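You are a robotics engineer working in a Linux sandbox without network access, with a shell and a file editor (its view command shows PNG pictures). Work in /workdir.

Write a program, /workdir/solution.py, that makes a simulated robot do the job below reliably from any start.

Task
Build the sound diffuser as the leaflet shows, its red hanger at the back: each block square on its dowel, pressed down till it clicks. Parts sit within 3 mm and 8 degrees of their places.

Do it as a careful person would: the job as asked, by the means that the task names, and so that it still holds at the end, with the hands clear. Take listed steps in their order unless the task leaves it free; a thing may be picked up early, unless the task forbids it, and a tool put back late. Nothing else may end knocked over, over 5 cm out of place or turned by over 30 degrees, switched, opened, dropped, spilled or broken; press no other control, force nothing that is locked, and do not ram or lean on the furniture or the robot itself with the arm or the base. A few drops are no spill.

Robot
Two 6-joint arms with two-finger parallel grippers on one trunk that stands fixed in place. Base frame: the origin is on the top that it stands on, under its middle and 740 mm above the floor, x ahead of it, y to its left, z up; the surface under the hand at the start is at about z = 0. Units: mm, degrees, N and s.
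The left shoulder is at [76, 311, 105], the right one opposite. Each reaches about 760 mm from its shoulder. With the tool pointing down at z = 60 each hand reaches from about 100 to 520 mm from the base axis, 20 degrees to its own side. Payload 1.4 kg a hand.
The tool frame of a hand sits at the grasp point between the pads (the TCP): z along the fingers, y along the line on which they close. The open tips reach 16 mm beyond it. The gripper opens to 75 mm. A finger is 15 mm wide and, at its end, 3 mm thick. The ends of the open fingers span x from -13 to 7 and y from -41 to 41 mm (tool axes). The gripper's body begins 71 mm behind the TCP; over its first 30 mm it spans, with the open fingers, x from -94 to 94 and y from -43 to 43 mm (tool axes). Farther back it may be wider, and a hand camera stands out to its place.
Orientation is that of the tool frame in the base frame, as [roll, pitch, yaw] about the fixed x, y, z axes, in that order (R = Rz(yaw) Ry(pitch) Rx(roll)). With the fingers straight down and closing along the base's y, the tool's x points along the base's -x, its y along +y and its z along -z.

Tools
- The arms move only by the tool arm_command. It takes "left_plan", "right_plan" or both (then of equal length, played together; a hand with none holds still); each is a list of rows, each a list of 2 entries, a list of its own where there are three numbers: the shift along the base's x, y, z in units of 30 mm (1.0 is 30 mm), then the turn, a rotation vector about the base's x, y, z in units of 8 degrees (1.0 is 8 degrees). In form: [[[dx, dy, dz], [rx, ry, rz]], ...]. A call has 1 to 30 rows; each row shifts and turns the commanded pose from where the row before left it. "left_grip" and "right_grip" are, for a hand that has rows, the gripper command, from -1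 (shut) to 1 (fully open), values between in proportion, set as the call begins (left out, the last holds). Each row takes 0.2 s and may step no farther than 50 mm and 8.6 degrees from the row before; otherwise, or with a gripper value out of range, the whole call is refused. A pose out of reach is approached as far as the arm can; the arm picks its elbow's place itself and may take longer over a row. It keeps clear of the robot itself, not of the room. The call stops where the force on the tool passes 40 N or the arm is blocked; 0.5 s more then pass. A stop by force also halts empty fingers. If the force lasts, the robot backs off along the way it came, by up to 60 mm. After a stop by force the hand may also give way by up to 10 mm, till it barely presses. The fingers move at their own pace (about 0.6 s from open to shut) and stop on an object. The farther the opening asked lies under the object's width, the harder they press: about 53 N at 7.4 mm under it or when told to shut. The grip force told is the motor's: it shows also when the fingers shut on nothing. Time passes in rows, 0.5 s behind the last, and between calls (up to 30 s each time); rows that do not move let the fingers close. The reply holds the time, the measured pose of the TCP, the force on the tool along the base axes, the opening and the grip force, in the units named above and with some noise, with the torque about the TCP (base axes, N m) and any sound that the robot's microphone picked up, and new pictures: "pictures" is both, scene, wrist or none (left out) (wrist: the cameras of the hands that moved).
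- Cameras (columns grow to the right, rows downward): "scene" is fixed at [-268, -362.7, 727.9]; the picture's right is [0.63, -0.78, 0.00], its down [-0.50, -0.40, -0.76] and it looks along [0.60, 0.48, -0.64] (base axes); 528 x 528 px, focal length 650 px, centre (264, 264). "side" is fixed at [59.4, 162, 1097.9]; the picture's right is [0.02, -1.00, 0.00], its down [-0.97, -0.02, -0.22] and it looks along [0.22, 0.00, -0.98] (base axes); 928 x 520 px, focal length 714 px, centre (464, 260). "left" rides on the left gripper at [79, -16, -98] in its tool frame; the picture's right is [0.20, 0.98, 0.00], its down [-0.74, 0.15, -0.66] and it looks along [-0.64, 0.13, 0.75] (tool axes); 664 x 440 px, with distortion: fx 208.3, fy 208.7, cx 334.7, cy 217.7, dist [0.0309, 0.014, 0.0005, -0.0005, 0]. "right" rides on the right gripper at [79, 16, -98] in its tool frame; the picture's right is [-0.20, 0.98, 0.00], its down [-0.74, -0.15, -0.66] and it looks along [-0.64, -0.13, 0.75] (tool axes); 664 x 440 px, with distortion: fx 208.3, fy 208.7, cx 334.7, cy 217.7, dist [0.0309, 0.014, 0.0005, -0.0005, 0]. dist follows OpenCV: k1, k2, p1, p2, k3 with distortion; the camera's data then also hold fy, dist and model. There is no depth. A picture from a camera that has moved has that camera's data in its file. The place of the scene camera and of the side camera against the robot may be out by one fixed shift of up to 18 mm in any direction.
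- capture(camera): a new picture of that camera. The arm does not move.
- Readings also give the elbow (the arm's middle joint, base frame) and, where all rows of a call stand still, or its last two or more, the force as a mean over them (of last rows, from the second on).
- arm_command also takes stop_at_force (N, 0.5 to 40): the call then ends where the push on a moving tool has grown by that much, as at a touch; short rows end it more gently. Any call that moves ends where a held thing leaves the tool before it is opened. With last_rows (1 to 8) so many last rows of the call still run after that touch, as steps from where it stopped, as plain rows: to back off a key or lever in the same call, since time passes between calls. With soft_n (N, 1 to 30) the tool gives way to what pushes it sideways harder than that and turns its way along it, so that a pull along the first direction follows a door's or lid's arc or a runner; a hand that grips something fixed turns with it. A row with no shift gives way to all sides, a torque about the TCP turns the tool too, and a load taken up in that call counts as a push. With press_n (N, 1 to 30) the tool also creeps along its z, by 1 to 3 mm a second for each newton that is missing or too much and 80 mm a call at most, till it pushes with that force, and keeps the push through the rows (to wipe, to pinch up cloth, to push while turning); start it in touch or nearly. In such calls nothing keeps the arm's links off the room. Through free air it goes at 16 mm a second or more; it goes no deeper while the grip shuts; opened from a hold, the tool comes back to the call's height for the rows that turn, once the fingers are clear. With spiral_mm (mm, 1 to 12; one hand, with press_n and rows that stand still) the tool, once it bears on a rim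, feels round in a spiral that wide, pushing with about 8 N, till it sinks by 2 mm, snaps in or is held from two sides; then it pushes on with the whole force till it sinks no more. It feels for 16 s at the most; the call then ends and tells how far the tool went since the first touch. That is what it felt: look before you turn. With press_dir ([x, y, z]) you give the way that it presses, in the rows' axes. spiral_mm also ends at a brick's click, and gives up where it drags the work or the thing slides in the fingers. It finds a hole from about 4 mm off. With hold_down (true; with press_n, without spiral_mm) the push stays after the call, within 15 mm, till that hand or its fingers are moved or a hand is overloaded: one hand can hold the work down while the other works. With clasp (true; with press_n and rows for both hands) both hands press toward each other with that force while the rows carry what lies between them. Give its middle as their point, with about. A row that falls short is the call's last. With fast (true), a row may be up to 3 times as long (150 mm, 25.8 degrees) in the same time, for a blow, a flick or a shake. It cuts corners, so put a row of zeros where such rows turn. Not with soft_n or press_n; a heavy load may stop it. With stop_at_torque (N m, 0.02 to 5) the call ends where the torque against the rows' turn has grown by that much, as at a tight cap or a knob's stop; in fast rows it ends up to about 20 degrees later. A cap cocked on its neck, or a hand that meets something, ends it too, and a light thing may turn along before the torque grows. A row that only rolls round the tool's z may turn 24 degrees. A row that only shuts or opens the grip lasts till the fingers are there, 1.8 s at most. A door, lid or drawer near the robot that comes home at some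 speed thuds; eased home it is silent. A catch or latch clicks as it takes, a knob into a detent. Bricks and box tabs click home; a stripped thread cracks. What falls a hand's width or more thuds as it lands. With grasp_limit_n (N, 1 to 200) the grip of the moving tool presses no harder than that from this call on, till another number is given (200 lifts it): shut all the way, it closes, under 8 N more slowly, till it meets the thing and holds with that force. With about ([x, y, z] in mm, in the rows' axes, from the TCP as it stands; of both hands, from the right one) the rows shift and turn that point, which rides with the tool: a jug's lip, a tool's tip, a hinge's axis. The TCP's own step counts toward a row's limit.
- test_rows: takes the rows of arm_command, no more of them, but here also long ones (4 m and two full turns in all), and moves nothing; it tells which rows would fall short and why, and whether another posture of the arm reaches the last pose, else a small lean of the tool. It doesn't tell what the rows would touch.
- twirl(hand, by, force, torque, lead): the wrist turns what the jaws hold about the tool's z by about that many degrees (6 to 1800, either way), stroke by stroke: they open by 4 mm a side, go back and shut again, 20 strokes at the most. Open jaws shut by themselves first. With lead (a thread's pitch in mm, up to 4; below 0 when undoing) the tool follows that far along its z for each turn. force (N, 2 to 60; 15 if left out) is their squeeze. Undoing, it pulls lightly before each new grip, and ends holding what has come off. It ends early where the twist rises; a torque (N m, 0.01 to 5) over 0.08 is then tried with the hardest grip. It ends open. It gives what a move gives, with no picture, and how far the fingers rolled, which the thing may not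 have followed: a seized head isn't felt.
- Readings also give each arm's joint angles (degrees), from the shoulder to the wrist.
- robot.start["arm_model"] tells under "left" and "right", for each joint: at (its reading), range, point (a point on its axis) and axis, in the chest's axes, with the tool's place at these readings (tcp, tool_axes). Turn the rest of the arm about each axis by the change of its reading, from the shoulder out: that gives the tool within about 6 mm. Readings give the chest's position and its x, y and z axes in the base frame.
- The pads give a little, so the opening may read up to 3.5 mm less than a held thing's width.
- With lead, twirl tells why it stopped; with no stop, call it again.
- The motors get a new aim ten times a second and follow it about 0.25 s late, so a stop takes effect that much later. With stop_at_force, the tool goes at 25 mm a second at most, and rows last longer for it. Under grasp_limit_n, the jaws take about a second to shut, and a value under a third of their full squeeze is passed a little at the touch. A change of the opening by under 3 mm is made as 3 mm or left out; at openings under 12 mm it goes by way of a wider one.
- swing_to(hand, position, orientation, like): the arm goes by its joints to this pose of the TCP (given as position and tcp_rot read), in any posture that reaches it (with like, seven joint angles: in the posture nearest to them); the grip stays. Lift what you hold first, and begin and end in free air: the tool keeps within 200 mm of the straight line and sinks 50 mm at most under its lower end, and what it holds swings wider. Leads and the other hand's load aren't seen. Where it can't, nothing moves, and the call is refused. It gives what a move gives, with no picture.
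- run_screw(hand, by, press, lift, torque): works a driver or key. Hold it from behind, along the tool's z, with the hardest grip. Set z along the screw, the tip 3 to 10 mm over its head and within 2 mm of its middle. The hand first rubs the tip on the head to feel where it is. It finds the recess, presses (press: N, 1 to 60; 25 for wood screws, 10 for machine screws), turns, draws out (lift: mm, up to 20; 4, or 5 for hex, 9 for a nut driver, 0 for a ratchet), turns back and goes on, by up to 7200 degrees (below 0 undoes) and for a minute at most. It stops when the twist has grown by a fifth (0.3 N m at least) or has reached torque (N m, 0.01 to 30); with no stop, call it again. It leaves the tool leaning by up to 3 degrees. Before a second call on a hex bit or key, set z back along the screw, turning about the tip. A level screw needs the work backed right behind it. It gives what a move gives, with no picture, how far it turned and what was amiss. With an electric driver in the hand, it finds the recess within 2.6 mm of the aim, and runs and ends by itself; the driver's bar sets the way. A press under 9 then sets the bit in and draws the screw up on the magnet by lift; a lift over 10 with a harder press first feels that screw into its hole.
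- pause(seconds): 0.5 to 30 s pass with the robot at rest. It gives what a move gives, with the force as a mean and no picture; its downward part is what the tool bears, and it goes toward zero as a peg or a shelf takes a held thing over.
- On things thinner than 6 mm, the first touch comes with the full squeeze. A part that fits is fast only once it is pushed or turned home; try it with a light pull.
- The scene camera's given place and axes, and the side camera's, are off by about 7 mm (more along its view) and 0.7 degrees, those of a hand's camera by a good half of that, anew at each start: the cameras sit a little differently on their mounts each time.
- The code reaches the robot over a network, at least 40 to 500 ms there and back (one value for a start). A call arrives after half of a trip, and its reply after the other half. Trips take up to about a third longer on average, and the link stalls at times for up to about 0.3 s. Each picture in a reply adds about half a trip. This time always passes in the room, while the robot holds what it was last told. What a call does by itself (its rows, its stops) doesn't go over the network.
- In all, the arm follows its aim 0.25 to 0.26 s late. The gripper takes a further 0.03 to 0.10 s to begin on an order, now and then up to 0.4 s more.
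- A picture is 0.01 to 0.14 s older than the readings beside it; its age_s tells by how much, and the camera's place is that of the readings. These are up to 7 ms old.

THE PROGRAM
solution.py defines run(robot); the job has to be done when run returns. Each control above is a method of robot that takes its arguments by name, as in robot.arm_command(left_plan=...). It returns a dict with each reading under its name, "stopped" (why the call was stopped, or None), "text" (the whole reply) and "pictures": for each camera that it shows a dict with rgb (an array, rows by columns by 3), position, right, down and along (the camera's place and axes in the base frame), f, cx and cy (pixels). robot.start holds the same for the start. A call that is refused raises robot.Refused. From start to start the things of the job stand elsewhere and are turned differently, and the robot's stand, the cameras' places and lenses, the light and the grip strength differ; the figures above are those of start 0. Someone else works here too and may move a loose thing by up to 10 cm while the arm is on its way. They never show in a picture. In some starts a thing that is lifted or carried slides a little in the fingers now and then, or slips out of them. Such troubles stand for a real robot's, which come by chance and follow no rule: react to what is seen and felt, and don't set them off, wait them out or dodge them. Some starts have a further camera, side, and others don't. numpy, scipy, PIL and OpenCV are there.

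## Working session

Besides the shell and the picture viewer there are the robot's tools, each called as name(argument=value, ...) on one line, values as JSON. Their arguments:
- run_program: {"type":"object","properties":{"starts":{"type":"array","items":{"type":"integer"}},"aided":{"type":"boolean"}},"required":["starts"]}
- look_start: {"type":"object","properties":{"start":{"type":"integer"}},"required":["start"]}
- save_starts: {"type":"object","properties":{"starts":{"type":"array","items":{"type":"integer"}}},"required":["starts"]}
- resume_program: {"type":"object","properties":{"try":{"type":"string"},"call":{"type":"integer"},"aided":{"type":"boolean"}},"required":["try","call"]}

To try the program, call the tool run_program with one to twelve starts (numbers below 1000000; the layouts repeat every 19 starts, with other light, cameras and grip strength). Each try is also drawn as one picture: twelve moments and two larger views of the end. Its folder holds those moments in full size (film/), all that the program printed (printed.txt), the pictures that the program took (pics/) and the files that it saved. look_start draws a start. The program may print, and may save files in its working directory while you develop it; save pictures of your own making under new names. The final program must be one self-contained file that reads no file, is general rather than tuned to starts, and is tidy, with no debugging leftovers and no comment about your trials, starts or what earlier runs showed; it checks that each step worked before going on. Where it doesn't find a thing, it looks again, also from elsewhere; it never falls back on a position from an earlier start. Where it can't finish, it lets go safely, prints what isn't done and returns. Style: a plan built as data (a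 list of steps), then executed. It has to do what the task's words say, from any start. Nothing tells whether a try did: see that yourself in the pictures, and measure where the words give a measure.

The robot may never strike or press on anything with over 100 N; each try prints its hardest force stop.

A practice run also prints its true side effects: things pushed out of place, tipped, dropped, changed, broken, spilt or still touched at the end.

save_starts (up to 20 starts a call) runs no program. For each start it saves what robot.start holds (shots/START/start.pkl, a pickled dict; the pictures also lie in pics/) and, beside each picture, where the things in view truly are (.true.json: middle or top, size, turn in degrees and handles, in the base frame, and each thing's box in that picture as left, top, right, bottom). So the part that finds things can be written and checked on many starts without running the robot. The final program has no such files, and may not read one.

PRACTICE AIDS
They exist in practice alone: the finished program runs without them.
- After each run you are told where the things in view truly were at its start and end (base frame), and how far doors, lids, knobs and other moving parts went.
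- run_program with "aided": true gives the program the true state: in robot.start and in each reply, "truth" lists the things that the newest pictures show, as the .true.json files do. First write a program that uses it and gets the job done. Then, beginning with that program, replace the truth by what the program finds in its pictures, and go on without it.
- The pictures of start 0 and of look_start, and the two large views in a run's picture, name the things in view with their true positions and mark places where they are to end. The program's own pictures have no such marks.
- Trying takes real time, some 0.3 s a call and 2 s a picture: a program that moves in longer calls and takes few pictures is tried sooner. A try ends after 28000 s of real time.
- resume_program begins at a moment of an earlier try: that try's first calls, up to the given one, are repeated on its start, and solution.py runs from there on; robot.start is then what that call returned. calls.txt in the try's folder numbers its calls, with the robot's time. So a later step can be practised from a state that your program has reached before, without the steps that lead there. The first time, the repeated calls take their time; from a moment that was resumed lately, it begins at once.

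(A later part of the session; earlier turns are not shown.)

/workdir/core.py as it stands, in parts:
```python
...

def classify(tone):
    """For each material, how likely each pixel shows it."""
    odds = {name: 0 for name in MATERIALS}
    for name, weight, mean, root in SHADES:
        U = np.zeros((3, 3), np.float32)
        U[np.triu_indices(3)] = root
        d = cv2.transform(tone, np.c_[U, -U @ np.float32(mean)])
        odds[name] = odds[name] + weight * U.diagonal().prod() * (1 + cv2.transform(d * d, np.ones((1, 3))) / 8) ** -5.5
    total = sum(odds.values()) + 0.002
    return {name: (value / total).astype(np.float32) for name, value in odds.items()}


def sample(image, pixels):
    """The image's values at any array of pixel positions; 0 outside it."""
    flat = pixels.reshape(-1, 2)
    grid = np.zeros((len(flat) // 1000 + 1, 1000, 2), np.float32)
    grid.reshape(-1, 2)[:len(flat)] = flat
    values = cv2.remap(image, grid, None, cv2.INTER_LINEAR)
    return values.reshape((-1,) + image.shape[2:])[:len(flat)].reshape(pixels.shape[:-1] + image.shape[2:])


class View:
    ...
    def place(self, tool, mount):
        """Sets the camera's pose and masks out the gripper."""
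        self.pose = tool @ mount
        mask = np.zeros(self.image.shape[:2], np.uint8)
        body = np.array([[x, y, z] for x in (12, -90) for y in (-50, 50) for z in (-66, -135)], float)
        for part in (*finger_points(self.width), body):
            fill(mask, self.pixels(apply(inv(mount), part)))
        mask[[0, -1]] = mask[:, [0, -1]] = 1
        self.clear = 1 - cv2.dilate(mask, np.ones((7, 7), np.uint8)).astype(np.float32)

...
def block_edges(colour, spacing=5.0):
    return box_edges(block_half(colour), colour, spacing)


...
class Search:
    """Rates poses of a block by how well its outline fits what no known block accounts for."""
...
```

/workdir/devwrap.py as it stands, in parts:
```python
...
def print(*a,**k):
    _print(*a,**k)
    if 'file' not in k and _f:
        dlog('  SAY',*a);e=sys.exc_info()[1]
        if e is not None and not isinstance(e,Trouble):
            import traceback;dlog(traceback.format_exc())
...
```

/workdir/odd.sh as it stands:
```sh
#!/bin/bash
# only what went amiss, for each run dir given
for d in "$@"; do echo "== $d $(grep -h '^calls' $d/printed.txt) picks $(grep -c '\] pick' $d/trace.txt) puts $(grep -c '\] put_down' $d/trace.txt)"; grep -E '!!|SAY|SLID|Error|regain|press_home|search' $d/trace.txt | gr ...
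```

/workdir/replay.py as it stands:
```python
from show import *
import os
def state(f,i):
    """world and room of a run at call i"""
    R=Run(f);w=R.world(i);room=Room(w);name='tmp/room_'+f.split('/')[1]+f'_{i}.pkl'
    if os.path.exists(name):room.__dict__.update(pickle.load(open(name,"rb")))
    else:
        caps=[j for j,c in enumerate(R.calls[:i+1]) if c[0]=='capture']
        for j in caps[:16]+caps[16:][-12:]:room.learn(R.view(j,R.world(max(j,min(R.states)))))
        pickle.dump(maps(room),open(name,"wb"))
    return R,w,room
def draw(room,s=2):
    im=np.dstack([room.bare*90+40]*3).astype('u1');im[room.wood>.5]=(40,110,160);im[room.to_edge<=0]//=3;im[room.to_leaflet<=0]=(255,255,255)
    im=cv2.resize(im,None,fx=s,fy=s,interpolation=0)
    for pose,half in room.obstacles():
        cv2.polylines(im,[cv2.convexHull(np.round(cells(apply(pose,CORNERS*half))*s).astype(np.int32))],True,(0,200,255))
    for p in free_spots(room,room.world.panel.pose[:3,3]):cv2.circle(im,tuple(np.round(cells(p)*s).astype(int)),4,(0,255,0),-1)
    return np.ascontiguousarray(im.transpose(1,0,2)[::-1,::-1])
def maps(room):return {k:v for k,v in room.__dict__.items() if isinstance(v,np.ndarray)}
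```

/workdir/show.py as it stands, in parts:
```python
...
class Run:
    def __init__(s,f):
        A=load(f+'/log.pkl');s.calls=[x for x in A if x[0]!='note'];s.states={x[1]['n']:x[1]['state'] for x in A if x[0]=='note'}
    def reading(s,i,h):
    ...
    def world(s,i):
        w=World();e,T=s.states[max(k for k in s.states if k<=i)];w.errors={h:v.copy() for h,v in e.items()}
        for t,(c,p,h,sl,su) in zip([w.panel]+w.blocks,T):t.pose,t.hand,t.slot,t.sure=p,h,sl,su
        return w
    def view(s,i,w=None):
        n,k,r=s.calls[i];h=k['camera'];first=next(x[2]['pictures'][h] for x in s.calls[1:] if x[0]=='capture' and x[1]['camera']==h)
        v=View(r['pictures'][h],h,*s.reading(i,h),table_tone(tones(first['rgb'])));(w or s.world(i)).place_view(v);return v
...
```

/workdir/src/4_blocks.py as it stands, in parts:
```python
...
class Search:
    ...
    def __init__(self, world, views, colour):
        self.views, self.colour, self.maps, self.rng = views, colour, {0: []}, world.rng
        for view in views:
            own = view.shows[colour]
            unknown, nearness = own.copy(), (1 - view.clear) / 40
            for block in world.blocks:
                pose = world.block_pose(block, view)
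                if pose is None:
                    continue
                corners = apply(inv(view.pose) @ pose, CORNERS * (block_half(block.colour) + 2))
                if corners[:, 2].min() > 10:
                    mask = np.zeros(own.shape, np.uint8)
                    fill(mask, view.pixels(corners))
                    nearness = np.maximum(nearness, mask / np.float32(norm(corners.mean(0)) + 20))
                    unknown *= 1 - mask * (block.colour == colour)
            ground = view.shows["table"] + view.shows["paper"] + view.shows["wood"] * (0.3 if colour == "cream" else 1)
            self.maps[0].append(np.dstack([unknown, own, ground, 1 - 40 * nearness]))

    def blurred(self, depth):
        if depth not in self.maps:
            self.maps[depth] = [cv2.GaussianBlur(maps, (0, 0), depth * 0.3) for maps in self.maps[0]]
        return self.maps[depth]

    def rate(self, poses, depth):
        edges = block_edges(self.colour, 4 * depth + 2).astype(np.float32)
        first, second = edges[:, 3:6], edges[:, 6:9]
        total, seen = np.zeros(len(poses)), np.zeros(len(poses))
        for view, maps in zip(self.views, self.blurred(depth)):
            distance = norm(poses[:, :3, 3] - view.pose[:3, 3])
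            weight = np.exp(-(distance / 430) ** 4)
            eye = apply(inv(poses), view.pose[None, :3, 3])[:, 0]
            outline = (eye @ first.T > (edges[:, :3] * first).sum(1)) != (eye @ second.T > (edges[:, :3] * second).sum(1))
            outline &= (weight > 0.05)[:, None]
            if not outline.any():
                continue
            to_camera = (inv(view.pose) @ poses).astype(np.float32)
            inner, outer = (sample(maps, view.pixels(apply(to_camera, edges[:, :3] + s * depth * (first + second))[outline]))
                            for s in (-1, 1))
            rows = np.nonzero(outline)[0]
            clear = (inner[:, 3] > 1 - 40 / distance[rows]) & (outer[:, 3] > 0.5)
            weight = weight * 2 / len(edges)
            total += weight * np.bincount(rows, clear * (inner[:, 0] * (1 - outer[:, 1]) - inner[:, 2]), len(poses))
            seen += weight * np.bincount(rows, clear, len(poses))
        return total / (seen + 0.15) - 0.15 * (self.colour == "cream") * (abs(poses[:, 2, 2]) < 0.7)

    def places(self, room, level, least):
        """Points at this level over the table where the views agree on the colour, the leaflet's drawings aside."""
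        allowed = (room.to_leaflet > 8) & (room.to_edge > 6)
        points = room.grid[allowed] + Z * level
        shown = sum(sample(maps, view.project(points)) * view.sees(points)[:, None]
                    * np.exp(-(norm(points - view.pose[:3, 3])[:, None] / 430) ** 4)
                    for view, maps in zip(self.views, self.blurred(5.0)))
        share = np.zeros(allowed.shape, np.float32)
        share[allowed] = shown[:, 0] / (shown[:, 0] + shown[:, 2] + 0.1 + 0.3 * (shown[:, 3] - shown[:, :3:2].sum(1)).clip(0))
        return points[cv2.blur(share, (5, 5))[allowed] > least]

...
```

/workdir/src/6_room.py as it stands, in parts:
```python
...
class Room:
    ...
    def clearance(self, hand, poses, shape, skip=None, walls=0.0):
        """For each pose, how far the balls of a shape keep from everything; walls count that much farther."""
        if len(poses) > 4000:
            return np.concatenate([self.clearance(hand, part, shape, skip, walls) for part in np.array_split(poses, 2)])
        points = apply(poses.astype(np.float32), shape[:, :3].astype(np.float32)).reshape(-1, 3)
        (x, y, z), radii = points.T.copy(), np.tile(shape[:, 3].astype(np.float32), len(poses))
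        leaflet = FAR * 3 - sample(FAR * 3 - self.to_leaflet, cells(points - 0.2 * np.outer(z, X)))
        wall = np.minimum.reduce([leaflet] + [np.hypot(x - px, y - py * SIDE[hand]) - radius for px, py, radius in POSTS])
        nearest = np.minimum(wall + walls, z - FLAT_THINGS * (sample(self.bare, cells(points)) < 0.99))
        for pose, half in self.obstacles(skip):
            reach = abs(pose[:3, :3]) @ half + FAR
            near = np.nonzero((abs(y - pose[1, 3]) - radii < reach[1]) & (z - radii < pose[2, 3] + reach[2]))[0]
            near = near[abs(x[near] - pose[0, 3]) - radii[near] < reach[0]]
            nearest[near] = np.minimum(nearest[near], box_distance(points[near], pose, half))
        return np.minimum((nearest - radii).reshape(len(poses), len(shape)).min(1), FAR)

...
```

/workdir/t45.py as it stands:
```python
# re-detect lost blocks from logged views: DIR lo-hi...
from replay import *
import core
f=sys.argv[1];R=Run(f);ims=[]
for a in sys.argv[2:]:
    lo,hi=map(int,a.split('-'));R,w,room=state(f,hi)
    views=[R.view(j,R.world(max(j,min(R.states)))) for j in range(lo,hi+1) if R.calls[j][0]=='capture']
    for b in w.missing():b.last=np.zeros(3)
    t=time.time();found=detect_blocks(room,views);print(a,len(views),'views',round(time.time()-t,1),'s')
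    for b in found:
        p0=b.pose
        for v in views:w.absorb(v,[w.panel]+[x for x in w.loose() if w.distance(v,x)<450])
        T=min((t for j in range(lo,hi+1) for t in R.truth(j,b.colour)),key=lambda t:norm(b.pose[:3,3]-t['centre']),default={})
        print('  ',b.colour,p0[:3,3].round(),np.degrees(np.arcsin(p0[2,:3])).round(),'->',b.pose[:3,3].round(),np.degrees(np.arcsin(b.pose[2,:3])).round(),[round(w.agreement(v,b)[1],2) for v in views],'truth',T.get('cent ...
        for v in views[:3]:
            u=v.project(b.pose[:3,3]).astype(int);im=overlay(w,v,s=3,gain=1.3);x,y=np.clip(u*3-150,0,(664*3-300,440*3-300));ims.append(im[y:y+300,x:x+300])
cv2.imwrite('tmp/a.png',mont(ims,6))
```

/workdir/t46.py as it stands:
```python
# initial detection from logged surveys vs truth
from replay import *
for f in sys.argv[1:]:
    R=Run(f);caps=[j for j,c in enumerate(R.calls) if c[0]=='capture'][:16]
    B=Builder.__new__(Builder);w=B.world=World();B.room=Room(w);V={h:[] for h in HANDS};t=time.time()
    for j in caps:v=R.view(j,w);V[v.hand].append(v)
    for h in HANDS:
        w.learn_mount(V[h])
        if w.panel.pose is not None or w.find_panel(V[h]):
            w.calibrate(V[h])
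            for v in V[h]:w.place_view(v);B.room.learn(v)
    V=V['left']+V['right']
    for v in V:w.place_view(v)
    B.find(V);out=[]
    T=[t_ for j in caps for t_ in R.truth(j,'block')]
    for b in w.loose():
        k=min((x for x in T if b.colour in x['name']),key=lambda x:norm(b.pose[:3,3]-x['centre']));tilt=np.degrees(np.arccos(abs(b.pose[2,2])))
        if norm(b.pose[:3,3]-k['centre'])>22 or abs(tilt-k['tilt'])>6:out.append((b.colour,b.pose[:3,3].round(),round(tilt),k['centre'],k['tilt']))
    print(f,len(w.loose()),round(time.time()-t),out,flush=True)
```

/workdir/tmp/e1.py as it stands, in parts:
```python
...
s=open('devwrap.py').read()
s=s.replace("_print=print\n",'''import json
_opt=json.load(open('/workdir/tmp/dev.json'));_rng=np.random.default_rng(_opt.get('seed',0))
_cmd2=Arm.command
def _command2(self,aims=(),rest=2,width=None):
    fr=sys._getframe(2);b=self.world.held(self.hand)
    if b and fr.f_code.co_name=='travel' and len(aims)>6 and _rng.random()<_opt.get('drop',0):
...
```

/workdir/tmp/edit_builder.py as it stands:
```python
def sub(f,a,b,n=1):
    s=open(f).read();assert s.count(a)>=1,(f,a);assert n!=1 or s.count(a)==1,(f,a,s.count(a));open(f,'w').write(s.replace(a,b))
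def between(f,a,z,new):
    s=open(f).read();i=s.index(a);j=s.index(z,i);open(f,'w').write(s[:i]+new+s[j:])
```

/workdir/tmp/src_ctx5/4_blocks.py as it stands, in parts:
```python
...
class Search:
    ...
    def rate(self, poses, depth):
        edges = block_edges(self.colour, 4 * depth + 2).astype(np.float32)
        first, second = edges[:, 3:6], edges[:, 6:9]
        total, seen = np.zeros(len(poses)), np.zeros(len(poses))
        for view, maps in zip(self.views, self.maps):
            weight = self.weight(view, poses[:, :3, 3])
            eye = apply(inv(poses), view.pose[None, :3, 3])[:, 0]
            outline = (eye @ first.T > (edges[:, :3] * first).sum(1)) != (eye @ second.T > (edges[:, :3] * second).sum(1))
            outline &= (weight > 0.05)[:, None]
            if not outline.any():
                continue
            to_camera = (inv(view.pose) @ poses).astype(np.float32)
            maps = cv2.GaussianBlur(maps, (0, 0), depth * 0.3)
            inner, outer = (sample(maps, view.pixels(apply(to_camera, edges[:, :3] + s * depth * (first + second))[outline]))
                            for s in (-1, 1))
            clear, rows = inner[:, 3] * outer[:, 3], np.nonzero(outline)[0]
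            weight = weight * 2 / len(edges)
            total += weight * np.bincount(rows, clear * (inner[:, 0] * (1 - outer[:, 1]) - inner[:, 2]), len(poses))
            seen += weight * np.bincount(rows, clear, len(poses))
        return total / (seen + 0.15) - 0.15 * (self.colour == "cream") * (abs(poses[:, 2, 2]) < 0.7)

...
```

run_program(starts=[0,5,6,8,9,10], aided=true)

```text
start 0: the program ran to its end; ended at 1883 s after 911 calls; force stops 0; side effects: none; picture: runs/016_start0/film.png
truly, at the start (base frame, mm): diffuser panel middle [294.0, 184.0, 14.0], turned -90.0 degrees; brown diffuser block middle [439.0, 539.0, 51.0], turned -88.0 degrees; brown diffuser block middle [450.0, -12.0, 51.0], turned -82.0 degrees; brown diffuser block middle [439.0, 465.0, 51.0], turned -86.0 degrees; brown diffuser block middle [453.0, -86.0, 51.0], turned -92.0 degrees; brown diffuser block middle [439.0, 391.0, 51.0], turned -93.0 degrees; blue diffuser block middle [428.0, -252.0, 20.0], turned 0.0 degrees; blue diffuser block middle [391.0, 628.0, 20.0], turned -3.0 degrees; blue diffuser block middle [376.0, -15.0, 41.0], turned -83.0 degrees; blue diffuser block middle [365.0, 465.0, 41.0], turned -86.0 degrees; orange diffuser block middle [379.0, -89.0, 31.0], turned -88.0 degrees; orange diffuser block middle [375.0, 397.0, 26.0], turned 7.0 degrees; orange diffuser block middle [382.0, -163.0, 31.0], turned -91.0 degrees; orange diffuser block middle [278.0, 620.0, 20.0], turned 133.0 degrees; cream diffuser block middle [302.0, -18.0, 21.0], turned -89.0 degrees; cream diffuser block middle [291.0, 465.0, 21.0], turned -90.0 degrees
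truly, at the end (base frame, mm): diffuser panel middle [340.0, 180.0, 14.0], turned -89.0 degrees; brown diffuser block middle [283.0, 284.0, 59.0], turned -90.0 degrees; brown diffuser block middle [327.0, 75.0, 59.0], turned 1.0 degrees; brown diffuser block middle [325.0, 243.0, 59.0], turned -90.0 degrees; brown diffuser block middle [284.0, 116.0, 59.0], turned -89.0 degrees; brown diffuser block middle [368.0, 201.0, 59.0], turned -179.0 degrees; blue diffuser block middle [368.0, 117.0, 49.0], turned -179.0 degrees; blue diffuser block middle [367.0, 285.0, 49.0], turned 90.0 degrees; blue diffuser block middle [284.0, 200.0, 49.0], turned -180.0 degrees; blue diffuser block middle [326.0, 159.0, 49.0], turned -90.0 degrees; orange diffuser block middle [284.0, 158.0, 39.0], turned -179.0 degrees; orange diffuser block middle [368.0, 159.0, 39.0], turned 91.0 degrees; orange diffuser block middle [285.0, 74.0, 39.0], turned -89.0 degrees; orange diffuser block middle [325.0, 285.0, 39.0], turned -179.0 degrees; cream diffuser block middle [367.0, 243.0, 29.0], turned -89.0 degrees; cream diffuser block middle [283.0, 242.0, 29.0], turned -90.0 degrees
set_blocks: a block has slipped out of the right hand
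set_blocks: the fingers met something on their way down
set_blocks: a block has slipped out of the left hand
set_blocks: a block has slipped out of the left hand
set_blocks: the left arm was stopped: out of reach
The cream block doesn't show at (1, 2).
The cream block doesn't show at (2, 1).
The cream block doesn't show at (1, 2).
The diffuser is built.
calls 911 cpu 150 seated 18 home 18 heading -90.2

start 5: the program ran to its end; ended at 1955 s after 863 calls; force stops 0; side effects: none; picture: runs/016_start5/film.png
truly, at the start (base frame, mm): diffuser panel middle [341.0, 196.0, 14.0], turned 154.0 degrees; brown diffuser block middle [439.0, 539.0, 51.0], turned -88.0 degrees; brown diffuser block middle [439.0, -31.0, 51.0], turned -84.0 degrees; brown diffuser block middle [439.0, 465.0, 51.0], turned -86.0 degrees; brown diffuser block middle [439.0, -105.0, 51.0], turned -94.0 degrees; brown diffuser block middle [439.0, 391.0, 51.0], turned -93.0 degrees; blue diffuser block middle [439.0, -179.0, 41.0], turned -85.0 degrees; blue diffuser block middle [373.0, 625.0, 20.0], turned 3.0 degrees; blue diffuser block middle [365.0, -31.0, 41.0], turned -86.0 degrees; blue diffuser block middle [366.0, 477.0, 26.0], turned 59.0 degrees; orange diffuser block middle [364.0, -142.0, 26.0], turned 51.0 degrees; orange diffuser block middle [365.0, 391.0, 31.0], turned -93.0 degrees; orange diffuser block middle [400.0, -264.0, 20.0], turned -142.0 degrees; orange diffuser block middle [294.0, 621.0, 20.0], turned 174.0 degrees; cream diffuser block middle [291.0, -31.0, 21.0], turned -91.0 degrees; cream diffuser block middle [307.0, 450.0, 21.0], turned -2.0 degrees
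truly, at the end (base frame, mm): diffuser panel middle [351.0, 177.0, 14.0], turned -92.0 degrees; brown diffuser block middle [300.0, 285.0, 59.0], turned -92.0 degrees; brown diffuser block middle [332.0, 73.0, 59.0], turned -2.0 degrees; brown diffuser block middle [340.0, 241.0, 59.0], turned 178.0 degrees; brown diffuser block middle [292.0, 117.0, 59.0], turned -93.0 degrees; brown diffuser block middle [380.0, 197.0, 59.0], turned 178.0 degrees; blue diffuser block middle [376.0, 113.0, 49.0], turned -92.0 degrees; blue diffuser block middle [384.0, 281.0, 49.0], turned 178.0 degrees; blue diffuser block middle [336.0, 157.0, 49.0], turned -92.0 degrees; blue diffuser block middle [296.0, 201.0, 49.0], turned -2.0 degrees; orange diffuser block middle [378.0, 155.0, 39.0], turned -92.0 degrees; orange diffuser block middle [294.0, 159.0, 39.0], turned -92.0 degrees; orange diffuser block middle [290.0, 75.0, 39.0], turned -92.0 degrees; orange diffuser block middle [342.0, 283.0, 39.0], turned -91.0 degrees; cream diffuser block middle [382.0, 239.0, 29.0], turned -92.0 degrees; cream diffuser block middle [298.0, 243.0, 29.0], turned -2.0 degrees
set_blocks: the orange block doesn't rest as it seemed to
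The cream block doesn't show at (1, 2).
The cream block doesn't show at (1, 2).
The cream block doesn't show at (2, 1).
The diffuser is built.
calls 863 cpu 124 seated 18 home 18 heading -90.4

start 6: the program ran to its end; ended at 1866 s after 900 calls; force stops 0; side effects: none; picture: runs/016_start6/film.png
truly, at the start (base frame, mm): diffuser panel middle [340.0, 53.0, 14.0], turned 14.0 degrees; brown diffuser block middle [439.0, 439.0, 51.0], turned -88.0 degrees; brown diffuser block middle [438.0, -130.0, 51.0], turned 87.0 degrees; brown diffuser block middle [439.0, 365.0, 51.0], turned -86.0 degrees; brown diffuser block middle [426.0, -196.0, 51.0], turned -93.0 degrees; brown diffuser block middle [439.0, 291.0, 51.0], turned -93.0 degrees; blue diffuser block middle [471.0, -362.0, 20.0], turned 179.0 degrees; blue diffuser block middle [308.0, 523.0, 20.0], turned 42.0 degrees; blue diffuser block middle [351.0, -123.0, 41.0], turned -85.0 degrees; blue diffuser block middle [349.0, 358.0, 26.0], turned 20.0 degrees; orange diffuser block middle [334.0, -253.0, 26.0], turned 77.0 degrees; orange diffuser block middle [365.0, 291.0, 31.0], turned -93.0 degrees; orange diffuser block middle [359.0, -355.0, 20.0], turned 104.0 degrees; orange diffuser block middle [291.0, 439.0, 31.0], turned -93.0 degrees; cream diffuser block middle [277.0, -124.0, 21.0], turned -90.0 degrees; cream diffuser block middle [291.0, 365.0, 21.0], turned -90.0 degrees
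truly, at the end (base frame, mm): diffuser panel middle [387.0, 74.0, 14.0], turned -90.0 degrees; brown diffuser block middle [332.0, 179.0, 59.0], turned -90.0 degrees; brown diffuser block middle [373.0, -31.0, 59.0], turned -179.0 degrees; brown diffuser block middle [373.0, 137.0, 59.0], turned -90.0 degrees; brown diffuser block middle [331.0, 11.0, 59.0], turned -90.0 degrees; brown diffuser block middle [415.0, 95.0, 59.0], turned -90.0 degrees; blue diffuser block middle [415.0, 11.0, 49.0], turned 0.0 degrees; blue diffuser block middle [416.0, 179.0, 49.0], turned 180.0 degrees; blue diffuser block middle [373.0, 53.0, 49.0], turned -90.0 degrees; blue diffuser block middle [331.0, 95.0, 49.0], turned -90.0 degrees; orange diffuser block middle [331.0, -31.0, 39.0], turned 89.0 degrees; orange diffuser block middle [331.0, 53.0, 39.0], turned -90.0 degrees; orange diffuser block middle [415.0, 53.0, 39.0], turned 0.0 degrees; orange diffuser block middle [374.0, 179.0, 39.0], turned 180.0 degrees; cream diffuser block middle [415.0, 137.0, 29.0], turned 0.0 degrees; cream diffuser block middle [373.0, 95.0, 29.0], turned -91.0 degrees
turn_panel: the right arm was stopped: stopped in row 22 (right hand): the held thing left the tool; the commanded pose is now the measured one
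set_blocks: the orange block doesn't rest as it seemed to
The diffuser is built.
calls 900 cpu 128 seated 18 home 18 heading -89.6

start 8: the program ran to its end; ended at 1806 s after 966 calls; force stops 0; side effects: none; picture: runs/016_start8/film.png
truly, at the start (base frame, mm): diffuser panel middle [240.0, 137.0, 14.0], turned -97.0 degrees; brown diffuser block middle [365.0, 579.0, 20.0], turned -28.0 degrees; brown diffuser block middle [389.0, -81.0, 51.0], turned -84.0 degrees; brown diffuser block middle [389.0, 415.0, 51.0], turned -86.0 degrees; brown diffuser block middle [389.0, -155.0, 51.0], turned -94.0 degrees; brown diffuser block middle [380.0, 341.0, 54.0], turned -93.0 degrees; blue diffuser block middle [389.0, -229.0, 41.0], turned -85.0 degrees; blue diffuser block middle [303.0, 484.0, 26.0], turned -97.0 degrees; blue diffuser block middle [315.0, -81.0, 41.0], turned -86.0 degrees; blue diffuser block middle [315.0, 415.0, 41.0], turned -86.0 degrees; orange diffuser block middle [315.0, -155.0, 31.0], turned -90.0 degrees; orange diffuser block middle [315.0, 341.0, 31.0], turned -93.0 degrees; orange diffuser block middle [315.0, -229.0, 31.0], turned -93.0 degrees; orange diffuser block middle [200.0, 574.0, 20.0], turned 88.0 degrees; cream diffuser block middle [260.0, -71.0, 21.0], turned -87.0 degrees; cream diffuser block middle [241.0, 415.0, 21.0], turned -90.0 degrees
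truly, at the end (base frame, mm): diffuser panel middle [342.0, 112.0, 14.0], turned -90.0 degrees; brown diffuser block middle [286.0, 217.0, 59.0], turned 180.0 degrees; brown diffuser block middle [327.0, 7.0, 59.0], turned 0.0 degrees; brown diffuser block middle [328.0, 175.0, 59.0], turned -90.0 degrees; brown diffuser block middle [285.0, 49.0, 59.0], turned -91.0 degrees; brown diffuser block middle [370.0, 133.0, 59.0], turned 180.0 degrees; blue diffuser block middle [369.0, 49.0, 49.0], turned -90.0 degrees; blue diffuser block middle [286.0, 133.0, 49.0], turned 90.0 degrees; blue diffuser block middle [327.0, 91.0, 49.0], turned -90.0 degrees; blue diffuser block middle [370.0, 217.0, 49.0], turned -90.0 degrees; orange diffuser block middle [369.0, 91.0, 39.0], turned 90.0 degrees; orange diffuser block middle [328.0, 217.0, 39.0], turned -91.0 degrees; orange diffuser block middle [285.0, 7.0, 39.0], turned 1.0 degrees; orange diffuser block middle [285.0, 91.0, 39.0], turned 90.0 degrees; cream diffuser block middle [328.0, 133.0, 29.0], turned 0.0 degrees; cream diffuser block middle [370.0, 175.0, 29.0], turned 180.0 degrees
set_blocks: a block has slipped out of the left hand
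set_blocks: the cream block doesn't rest as it seemed to
set_blocks: the orange block doesn't rest as it seemed to
set_blocks: the orange block doesn't rest as it seemed to
set_blocks: the orange block doesn't rest as it seemed to
set_blocks: a block has slipped out of the left hand
The cream block doesn't show at (2, 1).
The diffuser is built.
calls 966 cpu 135 seated 18 home 18 heading -89.6

start 9: the program did not end by itself; ended at 80 s after 36 calls; force stops 0; side effects: none; picture: runs/016_start9/film.png
truly, at the start (base frame, mm): diffuser panel middle [311.0, 82.0, 14.0], turned -76.0 degrees; brown diffuser block middle [436.0, 511.0, 20.0], turned -176.0 degrees; brown diffuser block middle [439.0, -131.0, 51.0], turned -84.0 degrees; brown diffuser block middle [439.0, 365.0, 51.0], turned -86.0 degrees; brown diffuser block middle [439.0, -205.0, 51.0], turned -94.0 degrees; brown diffuser block middle [439.0, 291.0, 51.0], turned -93.0 degrees; blue diffuser block middle [439.0, -279.0, 41.0], turned -85.0 degrees; blue diffuser block middle [351.0, 426.0, 26.0], turned -22.0 degrees; blue diffuser block middle [365.0, -131.0, 41.0], turned -86.0 degrees; blue diffuser block middle [365.0, 365.0, 41.0], turned -86.0 degrees; orange diffuser block middle [365.0, -205.0, 31.0], turned -90.0 degrees; orange diffuser block middle [365.0, 291.0, 31.0], turned -93.0 degrees; orange diffuser block middle [443.0, -368.0, 20.0], turned 62.0 degrees; orange diffuser block middle [334.0, 530.0, 20.0], turned -114.0 degrees; cream diffuser block middle [291.0, -131.0, 21.0], turned -91.0 degrees; cream diffuser block middle [291.0, 365.0, 21.0], turned -90.0 degrees
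truly, at the end (base frame, mm): diffuser panel middle [311.0, 82.0, 14.0], turned -76.0 degrees; brown diffuser block middle [436.0, 511.0, 20.0], turned -176.0 degrees; brown diffuser block middle [439.0, -131.0, 51.0], turned -84.0 degrees; brown diffuser block middle [439.0, 365.0, 51.0], turned -86.0 degrees; brown diffuser block middle [439.0, -205.0, 51.0], turned -94.0 degrees; brown diffuser block middle [439.0, 291.0, 51.0], turned -93.0 degrees; blue diffuser block middle [439.0, -279.0, 41.0], turned -85.0 degrees; blue diffuser block middle [351.0, 426.0, 26.0], turned -22.0 degrees; blue diffuser block middle [365.0, -131.0, 41.0], turned -86.0 degrees; blue diffuser block middle [365.0, 365.0, 41.0], turned -86.0 degrees; orange diffuser block middle [365.0, -205.0, 31.0], turned -90.0 degrees; orange diffuser block middle [365.0, 291.0, 31.0], turned -93.0 degrees; orange diffuser block middle [443.0, -368.0, 20.0], turned 62.0 degrees; orange diffuser block middle [334.0, 530.0, 20.0], turned -114.0 degrees; cream diffuser block middle [291.0, -131.0, 21.0], turned -91.0 degrees; cream diffuser block middle [291.0, 365.0, 21.0], turned -90.0 degrees

start 10: the program did not end by itself; ended at 77 s after 36 calls; force stops 0; side effects: none; picture: runs/016_start10/film.png
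truly, at the start (base frame, mm): diffuser panel middle [278.0, 71.0, 14.0], turned -1.0 degrees; brown diffuser block middle [384.0, 529.0, 20.0], turned -80.0 degrees; brown diffuser block middle [435.0, -81.0, 51.0], turned -81.0 degrees; brown diffuser block middle [439.0, 389.0, 26.0], turned -100.0 degrees; brown diffuser block middle [439.0, -155.0, 51.0], turned -91.0 degrees; brown diffuser block middle [439.0, 291.0, 51.0], turned -93.0 degrees; blue diffuser block middle [443.0, -229.0, 41.0], turned -82.0 degrees; blue diffuser block middle [308.0, 522.0, 20.0], turned -70.0 degrees; blue diffuser block middle [361.0, -85.0, 41.0], turned -82.0 degrees; blue diffuser block middle [350.0, 356.0, 26.0], turned -87.0 degrees; orange diffuser block middle [365.0, -159.0, 31.0], turned -87.0 degrees; orange diffuser block middle [365.0, 291.0, 31.0], turned -93.0 degrees; orange diffuser block middle [361.0, -354.0, 20.0], turned 21.0 degrees; orange diffuser block middle [291.0, 439.0, 31.0], turned -93.0 degrees; cream diffuser block middle [287.0, -89.0, 21.0], turned -88.0 degrees; cream diffuser block middle [291.0, 365.0, 21.0], turned -90.0 degrees
truly, at the end (base frame, mm): diffuser panel middle [278.0, 71.0, 14.0], turned -1.0 degrees; brown diffuser block middle [384.0, 529.0, 20.0], turned -80.0 degrees; brown diffuser block middle [435.0, -81.0, 51.0], turned -81.0 degrees; brown diffuser block middle [439.0, 389.0, 26.0], turned -100.0 degrees; brown diffuser block middle [439.0, -155.0, 51.0], turned -91.0 degrees; brown diffuser block middle [439.0, 291.0, 51.0], turned -93.0 degrees; blue diffuser block middle [443.0, -229.0, 41.0], turned -82.0 degrees; blue diffuser block middle [308.0, 522.0, 20.0], turned -70.0 degrees; blue diffuser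 block middle [361.0, -85.0, 41.0], turned -82.0 degrees; blue diffuser block middle [350.0, 356.0, 26.0], turned -87.0 degrees; orange diffuser block middle [365.0, -159.0, 31.0], turned -87.0 degrees; orange diffuser block middle [365.0, 291.0, 31.0], turned -93.0 degrees; orange diffuser block middle [361.0, -354.0, 20.0], turned 21.0 degrees; orange diffuser block middle [291.0, 439.0, 31.0], turned -93.0 degrees; cream diffuser block middle [287.0, -89.0, 21.0], turned -88.0 degrees; cream diffuser block middle [291.0, 365.0, 21.0], turned -90.0 degrees
```

```bash
cd /workdir; ls runs/016_start9; tail -20 runs/016_start9/printed.txt; tail -5 runs/016_start9/trace.txt; tail -3 runs/016_start9/calls.txt; tail runs/016_start10/printed.txt; tail -3 runs/016_start10/trace.txt; df -h /workdir | tail -1; free -m; du -sh runs
```

```text
calls.txt
film
film.png
log.pkl
pics
printed.txt
solution.py
trace.txt
[36] find <16>
34 73.0 s arm_command
35 73.1 s capture
36 79.4 s arm_command
[36] find <16>
/dev/vda        252G  3.7G   78G   5% /
               total        used        free      shared  buff/cache   available
Mem:            3984         347        3455          13         404        3636
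Swap:              0           0           0
1.2G	runs
```

```bash
cd /workdir; export OMP_NUM_THREADS=1; sed -i "s/s.states={x\[1\]\['n'\]:x\[1\]\['state'\] for x in A if x\[0\]=='note'}/s.states={x[1]['n']:x[1]['state'] for x in A if x[0]=='note' and 'n' in x[1]}/" show.py; cat > t47.py <<'E'
import core,resource,sys
_r=core.Search.rate
def r(s,p,d):
    if len(p)>1000:print(s.colour,len(p),resource.getrusage(0).ru_maxrss//1000,flush=True)
    return _r(s,p,d)
core.Search.rate=r
exec(open('t46.py').read())
print(resource.getrusage(0).ru_maxrss//1000)
E
(ulimit -v 3500000; python3 t47.py runs/016_start9 2>&1 | cut -c1-300 | tail -20;  python3 t47.py runs/016_start10 2>&1 | cut -c1-300| tail -20; python3 t47.py runs/016_start8 2>&1 | cut -c1-300| tail -20)
```

```text
cream 8916 567
orange 8253 859
blue 14127 868
brown 19578 882
runs/016_start9 18 19 [('cream', array([ 336., -382.,   15.]), 2, [291.0, -131.0, 21.0], 0), ('cream', array([ 284., -213.,   22.]), 0, [291.0, -131.0, 21.0], 0), ('cream', array([310., 276.,  21.]), 0, [291.0, 365.0, 21.0], 0)]
901
cream 8970 565
orange 8100 857
blue 12867 865
brown 17901 879
runs/016_start10 18 20 [('cream', array([ 289., -164.,   21.]), 0, [287.0, -89.0, 21.0], 0), ('cream', array([ 293., -239.,   21.]), 0, [287.0, -89.0, 21.0], 0), ('cream', array([290., 291.,  21.]), 0, [291.0, 365.0, 21.0], 0)]
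899
cream 7776 681
orange 7365 974
blue 10716 982
brown 17358 992
runs/016_start8 18 19 [('cream', array([ 249., -158.,   21.]), 1, [260.0, -71.0, 21.0], 0), ('orange', array([205., 571.,  28.]), 1, [200.0, 574.0, 20.0], 90), ('cream', array([247., 340.,  21.]), 1, [241.0, 415.0, 21.0], 0), ('cream', array([ 382., -308.,   14.]), 2, [260.0, -71.0, 21.0], 0)]
1011
```

```bash
cd /workdir; dmesg 2>/dev/null | grep -i -E "oom|killed" | tail -4 | cut -c1-220; for s in 0 5 6 8 9 10; do stat -c '%w %y' runs/016_start$s/trace.txt; done; grep -c '("' src/2_pictures.py; python3 -c "import core;print(core.MATERIALS)"; cat devlog.py
```

```text
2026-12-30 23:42:12.486987315 +0000 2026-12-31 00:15:09.110902871 +0000
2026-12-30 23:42:12.618987309 +0000 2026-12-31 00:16:49.406898587 +0000
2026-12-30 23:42:12.754987303 +0000 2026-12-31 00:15:09.322902862 +0000
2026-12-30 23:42:24.054986821 +0000 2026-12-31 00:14:00.854905787 +0000
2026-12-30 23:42:12.538987313 +0000 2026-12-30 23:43:10.126984852 +0000
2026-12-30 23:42:21.886986913 +0000 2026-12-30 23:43:17.450984540 +0000
1
('table', 'paper', 'cream', 'wood', 'brown', 'orange', 'blue', 'red', 'dark')
import pickle,numpy as np,os,time
class Log:
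    """Wraps the robot and records each call with its reply."""
    def __init__(s,robot):
        s.r=robot;s.start=robot.start;s.Refused=robot.Refused;s.f=open('log.pkl','wb');s.n=0
        s.dump('start',{},robot.start)
    def dump(s,n,k,r):
        import cv2
        r=dict(r)
        if r.get('pictures'):
            r['pictures']={c:{**p,'rgb':cv2.imencode('.jpg',p['rgb'],[cv2.IMWRITE_JPEG_QUALITY,97,cv2.IMWRITE_JPEG_SAMPLING_FACTOR,cv2.IMWRITE_JPEG_SAMPLING_FACTOR_444])[1]} for c,p in r['pictures'].items()}
        pickle.dump((n,k,r),s.f);s.f.flush()
    def note(s,**k): pickle.dump(('note',k,{}),s.f);s.f.flush()
    def __getattr__(s,n):
        f=getattr(s.r,n)
        def g(**k):
            r=f(**k);s.n+=1;s.dump(n,k,r);return r
        return g
def load(path):
    import cv2
    out=[]
    with open(path,'rb') as f:
        while True:
            try:n,k,r=pickle.load(f)
            except Exception:break
            for p in (r.get('pictures') or {}).values(): p['rgb']=cv2.imdecode(p['rgb'],1)
            out.append((n,k,r))
    return out
```

```bash
cd /workdir; grep -n "shows\b\|\.clear\b\|\.image\b" src/*.py dv.py | cut -c1-170; cat > tmp/e1.py <<'E'
exec(open('/workdir/tmp/edit_builder.py').read())
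f='src/2_pictures.py'
sub(f,'return {name: (value / total).astype(np.float32) for name, value in odds.items()}','return {name: shares(value / total) for name, value in odds.items()}')
sub(f,'def classify(tone):','''def shares(image):
    """An image of values from 0 to 1, packed into bytes."""
    return cv2.convertScaleAbs(np.float32(image), alpha=255)


def classify(tone):''')
sub(f,'''    values = cv2.remap(image, grid, None, cv2.INTER_LINEAR)
''','''    values = cv2.remap(image, grid, None, cv2.INTER_LINEAR) / np.float32(255 if image.dtype == np.uint8 else 1)
''')
sub(f,'self.clear = 1 - cv2.dilate(mask, np.ones((7, 7), np.uint8)).astype(np.float32)','self.clear = shares(1 - cv2.dilate(mask, np.ones((7, 7), np.uint8)))')
f='src/4_blocks.py'
sub(f,'''            own = view.shows[colour]
            unknown, nearness = own.copy(), (1 - view.clear) / 40
''','''            own, table, paper, wood = (view.shows[m] / np.float32(255) for m in (colour, "table", "paper", "wood"))
            unknown, nearness = own.copy(), np.float32(view.clear == 0) / 40
''')
between(f,'            ground = view.shows["table"]','    def blurred(','''            ground = table + paper + wood * (0.3 if colour == "cream" else 1)
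            self.maps[0].append(shares(np.dstack([unknown, own, ground, 1 - 40 * nearness])))

''')
between(f,'    def blurred(','        edges = block_edges(self.colour, 4','''    def blurred(self, depth):
        if depth not in self.maps:
            self.maps = {0: self.maps[0], depth: [cv2.GaussianBlur(maps, (0, 0), depth * 0.3) for maps in self.maps[0]]}
        return self.maps[depth]

    def rate(self, poses, depth):
        if len(poses) > 2000:
            return np.concatenate([self.rate(part, depth) for part in np.array_split(poses, 2)])
''')
# one blur only
between(f,'    def blurred(','    def rate(','')
sub(f,'self.maps[0].append(shares(np.dstack([unknown, own, ground, 1 - 40 * nearness])))','self.maps.append(cv2.GaussianBlur(shares(np.dstack([unknown, own, ground, 1 - 40 * nearness])), (0, 0), 1.2))')
sub(f,'views, colour, {0: []}, world.rng','views, colour, [], world.rng')
sub(f,'zip(self.views, self.blurred(depth))','zip(self.views, self.maps)')
sub(f,'zip(self.views, self.blurred(5.0))','zip(self.views, self.maps)')
sub('src/6_room.py','if len(poses) > 4000:','if len(poses) > 1500:')
E
python3 tmp/e1.py; bash dev.sh; export OMP_NUM_THREADS=1; rm tmp/room_*; python3 t47.py runs/016_start9 2>&1 | cut -c1-300 | tail -20;  python3 t45.py runs/015_start0 304-310 359-363; python3 -c "
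import core,resource;print(resource.getrusage(0).ru_maxrss//1000)"; cat dv.py
```

```text
src/2_pictures.py:29:    """For each material, how likely each pixel shows it."""
src/2_pictures.py:57:        self.image = cv2.GaussianBlur(picture["rgb"].astype(np.float32), (0, 0), 0.6)
src/2_pictures.py:60:        self.shows = classify(tone - self.white)
src/2_pictures.py:61:        self.pose = self.clear = None
src/2_pictures.py:67:        mask = np.zeros(self.image.shape[:2], np.uint8)
src/2_pictures.py:72:        self.clear = 1 - cv2.dilate(mask, np.ones((7, 7), np.uint8)).astype(np.float32)
src/2_pictures.py:89:        return sample(self.clear, self.project(points)) > 0.99
src/2_pictures.py:94:            self.blurs[key] = cv2.GaussianBlur(self.shows[material], (0, 0), key[1])
src/2_pictures.py:165:    """The edge points that the view shows, and which of them lie on an outline."""
src/2_pictures.py:190:    colour = sum(sample(view.image, line + along[:, None] * k) for k in (-1.2, 0, 1.2)) / 3
src/2_pictures.py:194:        own[rows] = sample(view.shows[MATERIALS[index]], line[rows])
src/2_pictures.py:222:        shows = view.blurred(MATERIALS[index], 0.5 * depth * scale)
src/2_pictures.py:223:        total += ((sample(shows, inner) - sample(shows, outer) - 0.2) * sample(view.clear, inner)
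src/2_pictures.py:224:                  * sample(view.clear, outer)).sum(1)
src/2_pictures.py:260:    """Above 0 if the end face shows the dark spot of a hole, below 0 if it is plain."""
src/2_pictures.py:265:    if sample(view.shows[colour], pixels)[ring].mean() < 0.8:
src/2_pictures.py:267:    patch = np.log(sample(view.image, pixels).sum(-1) + 6)
src/2_pictures.py:286:    tone = np.log(sample(view.image, pixels).mean(1) + 8)
src/2_pictures.py:288:    inside = 0.16 * np.cumsum(sample(view.shows[colour], pixels).mean(1) - 0.45)
src/2_pictures.py:312:    grey = np.percentile([view.image[140:260, 220:460].mean(-1) for view in views], 80, axis=0)
src/3_world.py:276:        """The share of a block's upper face that shows its colour; 1 if that is out of sight."""
src/3_world.py:282:        return sample(view.shows[block.colour], view.project(points)).mean() if len(points) > 32 else 1.0
src/3_world.py:290:        seen = [sample(view.clear, p) * np.exp(-(norm(grid - view.pose[:3, 3]) / 330) ** 4) for view, p in zip(views, pixels)]
src/3_world.py:291:        top = {m: (sum(sample(v.shows[m], p) * s for v, p, s in zip(views, pixels, seen))
src/3_world.py:365:                shares.append(sample(view.shows["red"], view.project(points)).mean())
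src/4_blocks.py:14:            own = view.shows[colour]
src/4_blocks.py:15:            unknown, nearness = own.copy(), (1 - view.clear) / 40
src/4_blocks.py:26:            ground = view.shows["table"] + view.shows["paper"] + view.shows["wood"] * (0.3 if colour == "cream" else 1)
src/4_blocks.py:113:    table, wood = (sum(sample(v.shows[m], v.project(around)) * v.sees(around) * (norm(around - v.pose[:3, 3]) < 450)
src/6_room.py:58:        table, paper, cream, wood = (sample(view.shows[m], pixels) for m in ("table", "paper", "cream", "wood"))
src/6_room.py:59:        weight = 0.6 * sample(view.clear, pixels) * np.exp(-(norm(self.grid - view.pose[:3, 3]) / 520) ** 4)
dv.py:16:    im=cv2.resize(np.clip(v.image[:,:,::-1]*gain*(.7+.3*v.clear[...,None]),0,255).astype('u1'),None,fx=s,fy=s)
dv.py:23:def classes(v): return sum(v.shows[m][...,None]*np.array(PAL.get(m,(0,0,0))) for m in MATERIALS).astype('u1')
brown 2445 293
brown 1223 293
brown 1222 293
brown 9781 293
brown 4891 293
brown 2446 293
brown 1223 293
brown 1223 293
brown 2445 293
brown 1223 293
brown 1222 293
brown 4890 293
brown 2445 293
brown 1223 293
brown 1222 293
brown 2445 293
brown 1223 293
brown 1222 293
runs/016_start9 18 18 [('cream', array([ 336., -382.,   15.]), 2, [291.0, -131.0, 21.0], 0), ('cream', array([ 283., -213.,   21.]), 0, [291.0, -131.0, 21.0], 0), ('cream', array([310., 276.,  21.]), 0, [291.0, 365.0, 21.0], 0)]
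294
304-310 2 views 0.6 s
   orange [ 143. -140.   23.] [-90.   0.   0.] -> [ 149. -137.   21.] [-88.  -2.  -1.] [0.58, 0.38] truth [148.0, -140.0, 20.0] 90
359-363 2 views 0.6 s
   orange [320. 341.  33.] [-18.  19.  63.] -> [319. 341.  35.] [-17.  19.  64.] [0.94, 0.98] truth [318.0, 342.0, 35.0] 27
80
import subprocess;subprocess.run(['python3','/workdir/build.py'])
from core import *
from devlog import load
from mont import mont
import glob,time,sys,pickle
np.set_printoptions(precision=1,suppress=True,linewidth=200)
def read_pose(r,h): return rigid(r[h+'_position'],Rotation.from_euler('xyz',r[h+'_tcp_rot'],degrees=True).as_matrix())
def views_of(L,n=16):
    V=[];white={}
    for _,k,r in L[1:]:
        for h,p in r.get('pictures',{}).items():
            if h in HANDS and len(V)<n:
                v=View(p,h,ik(h,read_pose(r,h)),r[h+'_gripper_width'],white.get(h));white[h]=v.white;v.rgb=p['rgb'];V.append(v)
    return V
def overlay(w,v,things=None,s=1,gain=1.4):
    im=cv2.resize(np.clip(v.image[:,:,::-1]*gain*(.7+.3*v.clear[...,None]),0,255).astype('u1'),None,fx=s,fy=s)
    for t in things or [w.panel]+w.loose()+[b for b in w.blocks if b.hand==v.hand]:
        if t.pose is None:continue
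        e,o=w.shown(v,t)
        for u,k in zip(v.project(e[:,:3]),o):cv2.circle(im,tuple(np.round((u+.5)*s-.5).astype(int)),int(s>1),(255,255,0) if k else (255,0,255),-1)
    return im
PAL=dict(table=(90,140,90),paper=(255,255,255),cream=(150,240,250),wood=(70,140,190),brown=(30,40,100),orange=(0,110,255),blue=(230,120,30),red=(200,0,255),dark=(60,60,60))
def classes(v): return sum(v.shows[m][...,None]*np.array(PAL.get(m,(0,0,0))) for m in MATERIALS).astype('u1')
```

```bash
cd /workdir; N=40 ./odd.sh runs/016_start{0,5,6,8}
```

```text
== runs/016_start0 calls 911 cpu 150 seated 18 home 18 heading -90.2 picks 31 puts 10
[236] !! lower -> False
[263] SLID [2.6 -0. 5.7 0. 0.7 -0. ]
[264] !! insert -> False
[295] !! lower -> False
[298] !! insert -> False
[454] SAY set_blocks: a block has slipped out of the right hand
[456] regain
[456] search ([235.2 -40.8 0. ]) <9> 3
[506] SAY set_blocks: the fingers met something on their way down
[508] regain
[508] search ([233.6 4.4 0. ]) <9> 3
[542] SAY set_blocks: a block has slipped out of the left hand
[544] regain
[544] search ([344.6 -53.1 0. ]) <9> 3
[668] SAY set_blocks: a block has slipped out of the left hand
[670] regain
[670] search ([320.8 535.8 0. ]) <9> 3
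[894] SAY set_blocks: the left arm was stopped: out of reach
[896] press_home brown#2
[908] SAY The cream block doesn't show at (1, 2).
[910] SAY The cream block doesn't show at (2, 1).
[910] SAY The cream block doesn't show at (1, 2).
[910] SAY The diffuser is built.
== runs/016_start5 calls 863 cpu 124 seated 18 home 18 heading -90.4 picks 27 puts 8
[221] !! lower -> False
[241] !! lower -> False
[305] SAY set_blocks: the orange block doesn't rest as it seemed to
[307] regain
[307] search ([316.3 -92.5 0. ]) <9> 3
[475] !! lower -> False
[667] !! lower -> False
[860] SAY The cream block doesn't show at (1, 2).
[862] SAY The cream block doesn't show at (1, 2).
[862] SAY The cream block doesn't show at (2, 1).
[862] SAY The diffuser is built.
== runs/016_start6 calls 900 cpu 128 seated 18 home 18 heading -89.6 picks 27 puts 8
[47] SAY turn_panel: the right arm was stopped: stopped in row 22 (right hand): the held thing left the tool; the commanded pose i
[321] !! lower -> False
[338] SAY set_blocks: the orange block doesn't rest as it seemed to
[340] regain
[340] search ([372.3 295.6 0. ]) <9> 3
[468] !! lower -> False
[513] !! lower -> False
[791] !! lower -> False
[899] SAY The diffuser is built.
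== runs/016_start8 calls 966 cpu 135 seated 18 home 18 heading -89.6 picks 31 puts 7
[115] !! lower -> False
[189] SAY set_blocks: a block has slipped out of the left hand
[190] regain
[190] search ([304.6 328.6 0. ]) <9> 3
[199] SAY set_blocks: the cream block doesn't rest as it seemed to
[201] regain
[201] search ([273.5 412.5 0. ]) <9> 3
[273] SLID [2.5 0. 4. 0. 0.7 -0. ]
[274] !! insert -> False
[333] SAY set_blocks: the orange block doesn't rest as it seemed to
[335] regain
[335] search ([203.7 573.8 0. ]) <9> 3
[376] SAY set_blocks: the orange block doesn't rest as it seemed to
[378] regain
[378] search ([184.8 147. 0. ]) <9> 3
[386] SAY set_blocks: the orange block doesn't rest as it seemed to
[388] regain
[388] search ([187.9 151.7 0. ]) <9> 3
[407] SLID [2.3 0. 0.8 -0. 9. -0. ]
[520] !! lower -> False
[552] !! lower -> False
[632] SAY set_blocks: a block has slipped out of the left hand
[633] regain
[633] search ([308.1 374.8 0. ]) <9> 3
[675] !! lower -> False
[807] !! lower -> False
[965] SAY The cream block doesn't show at (2, 1).
[965] SAY The diffuser is built.
```

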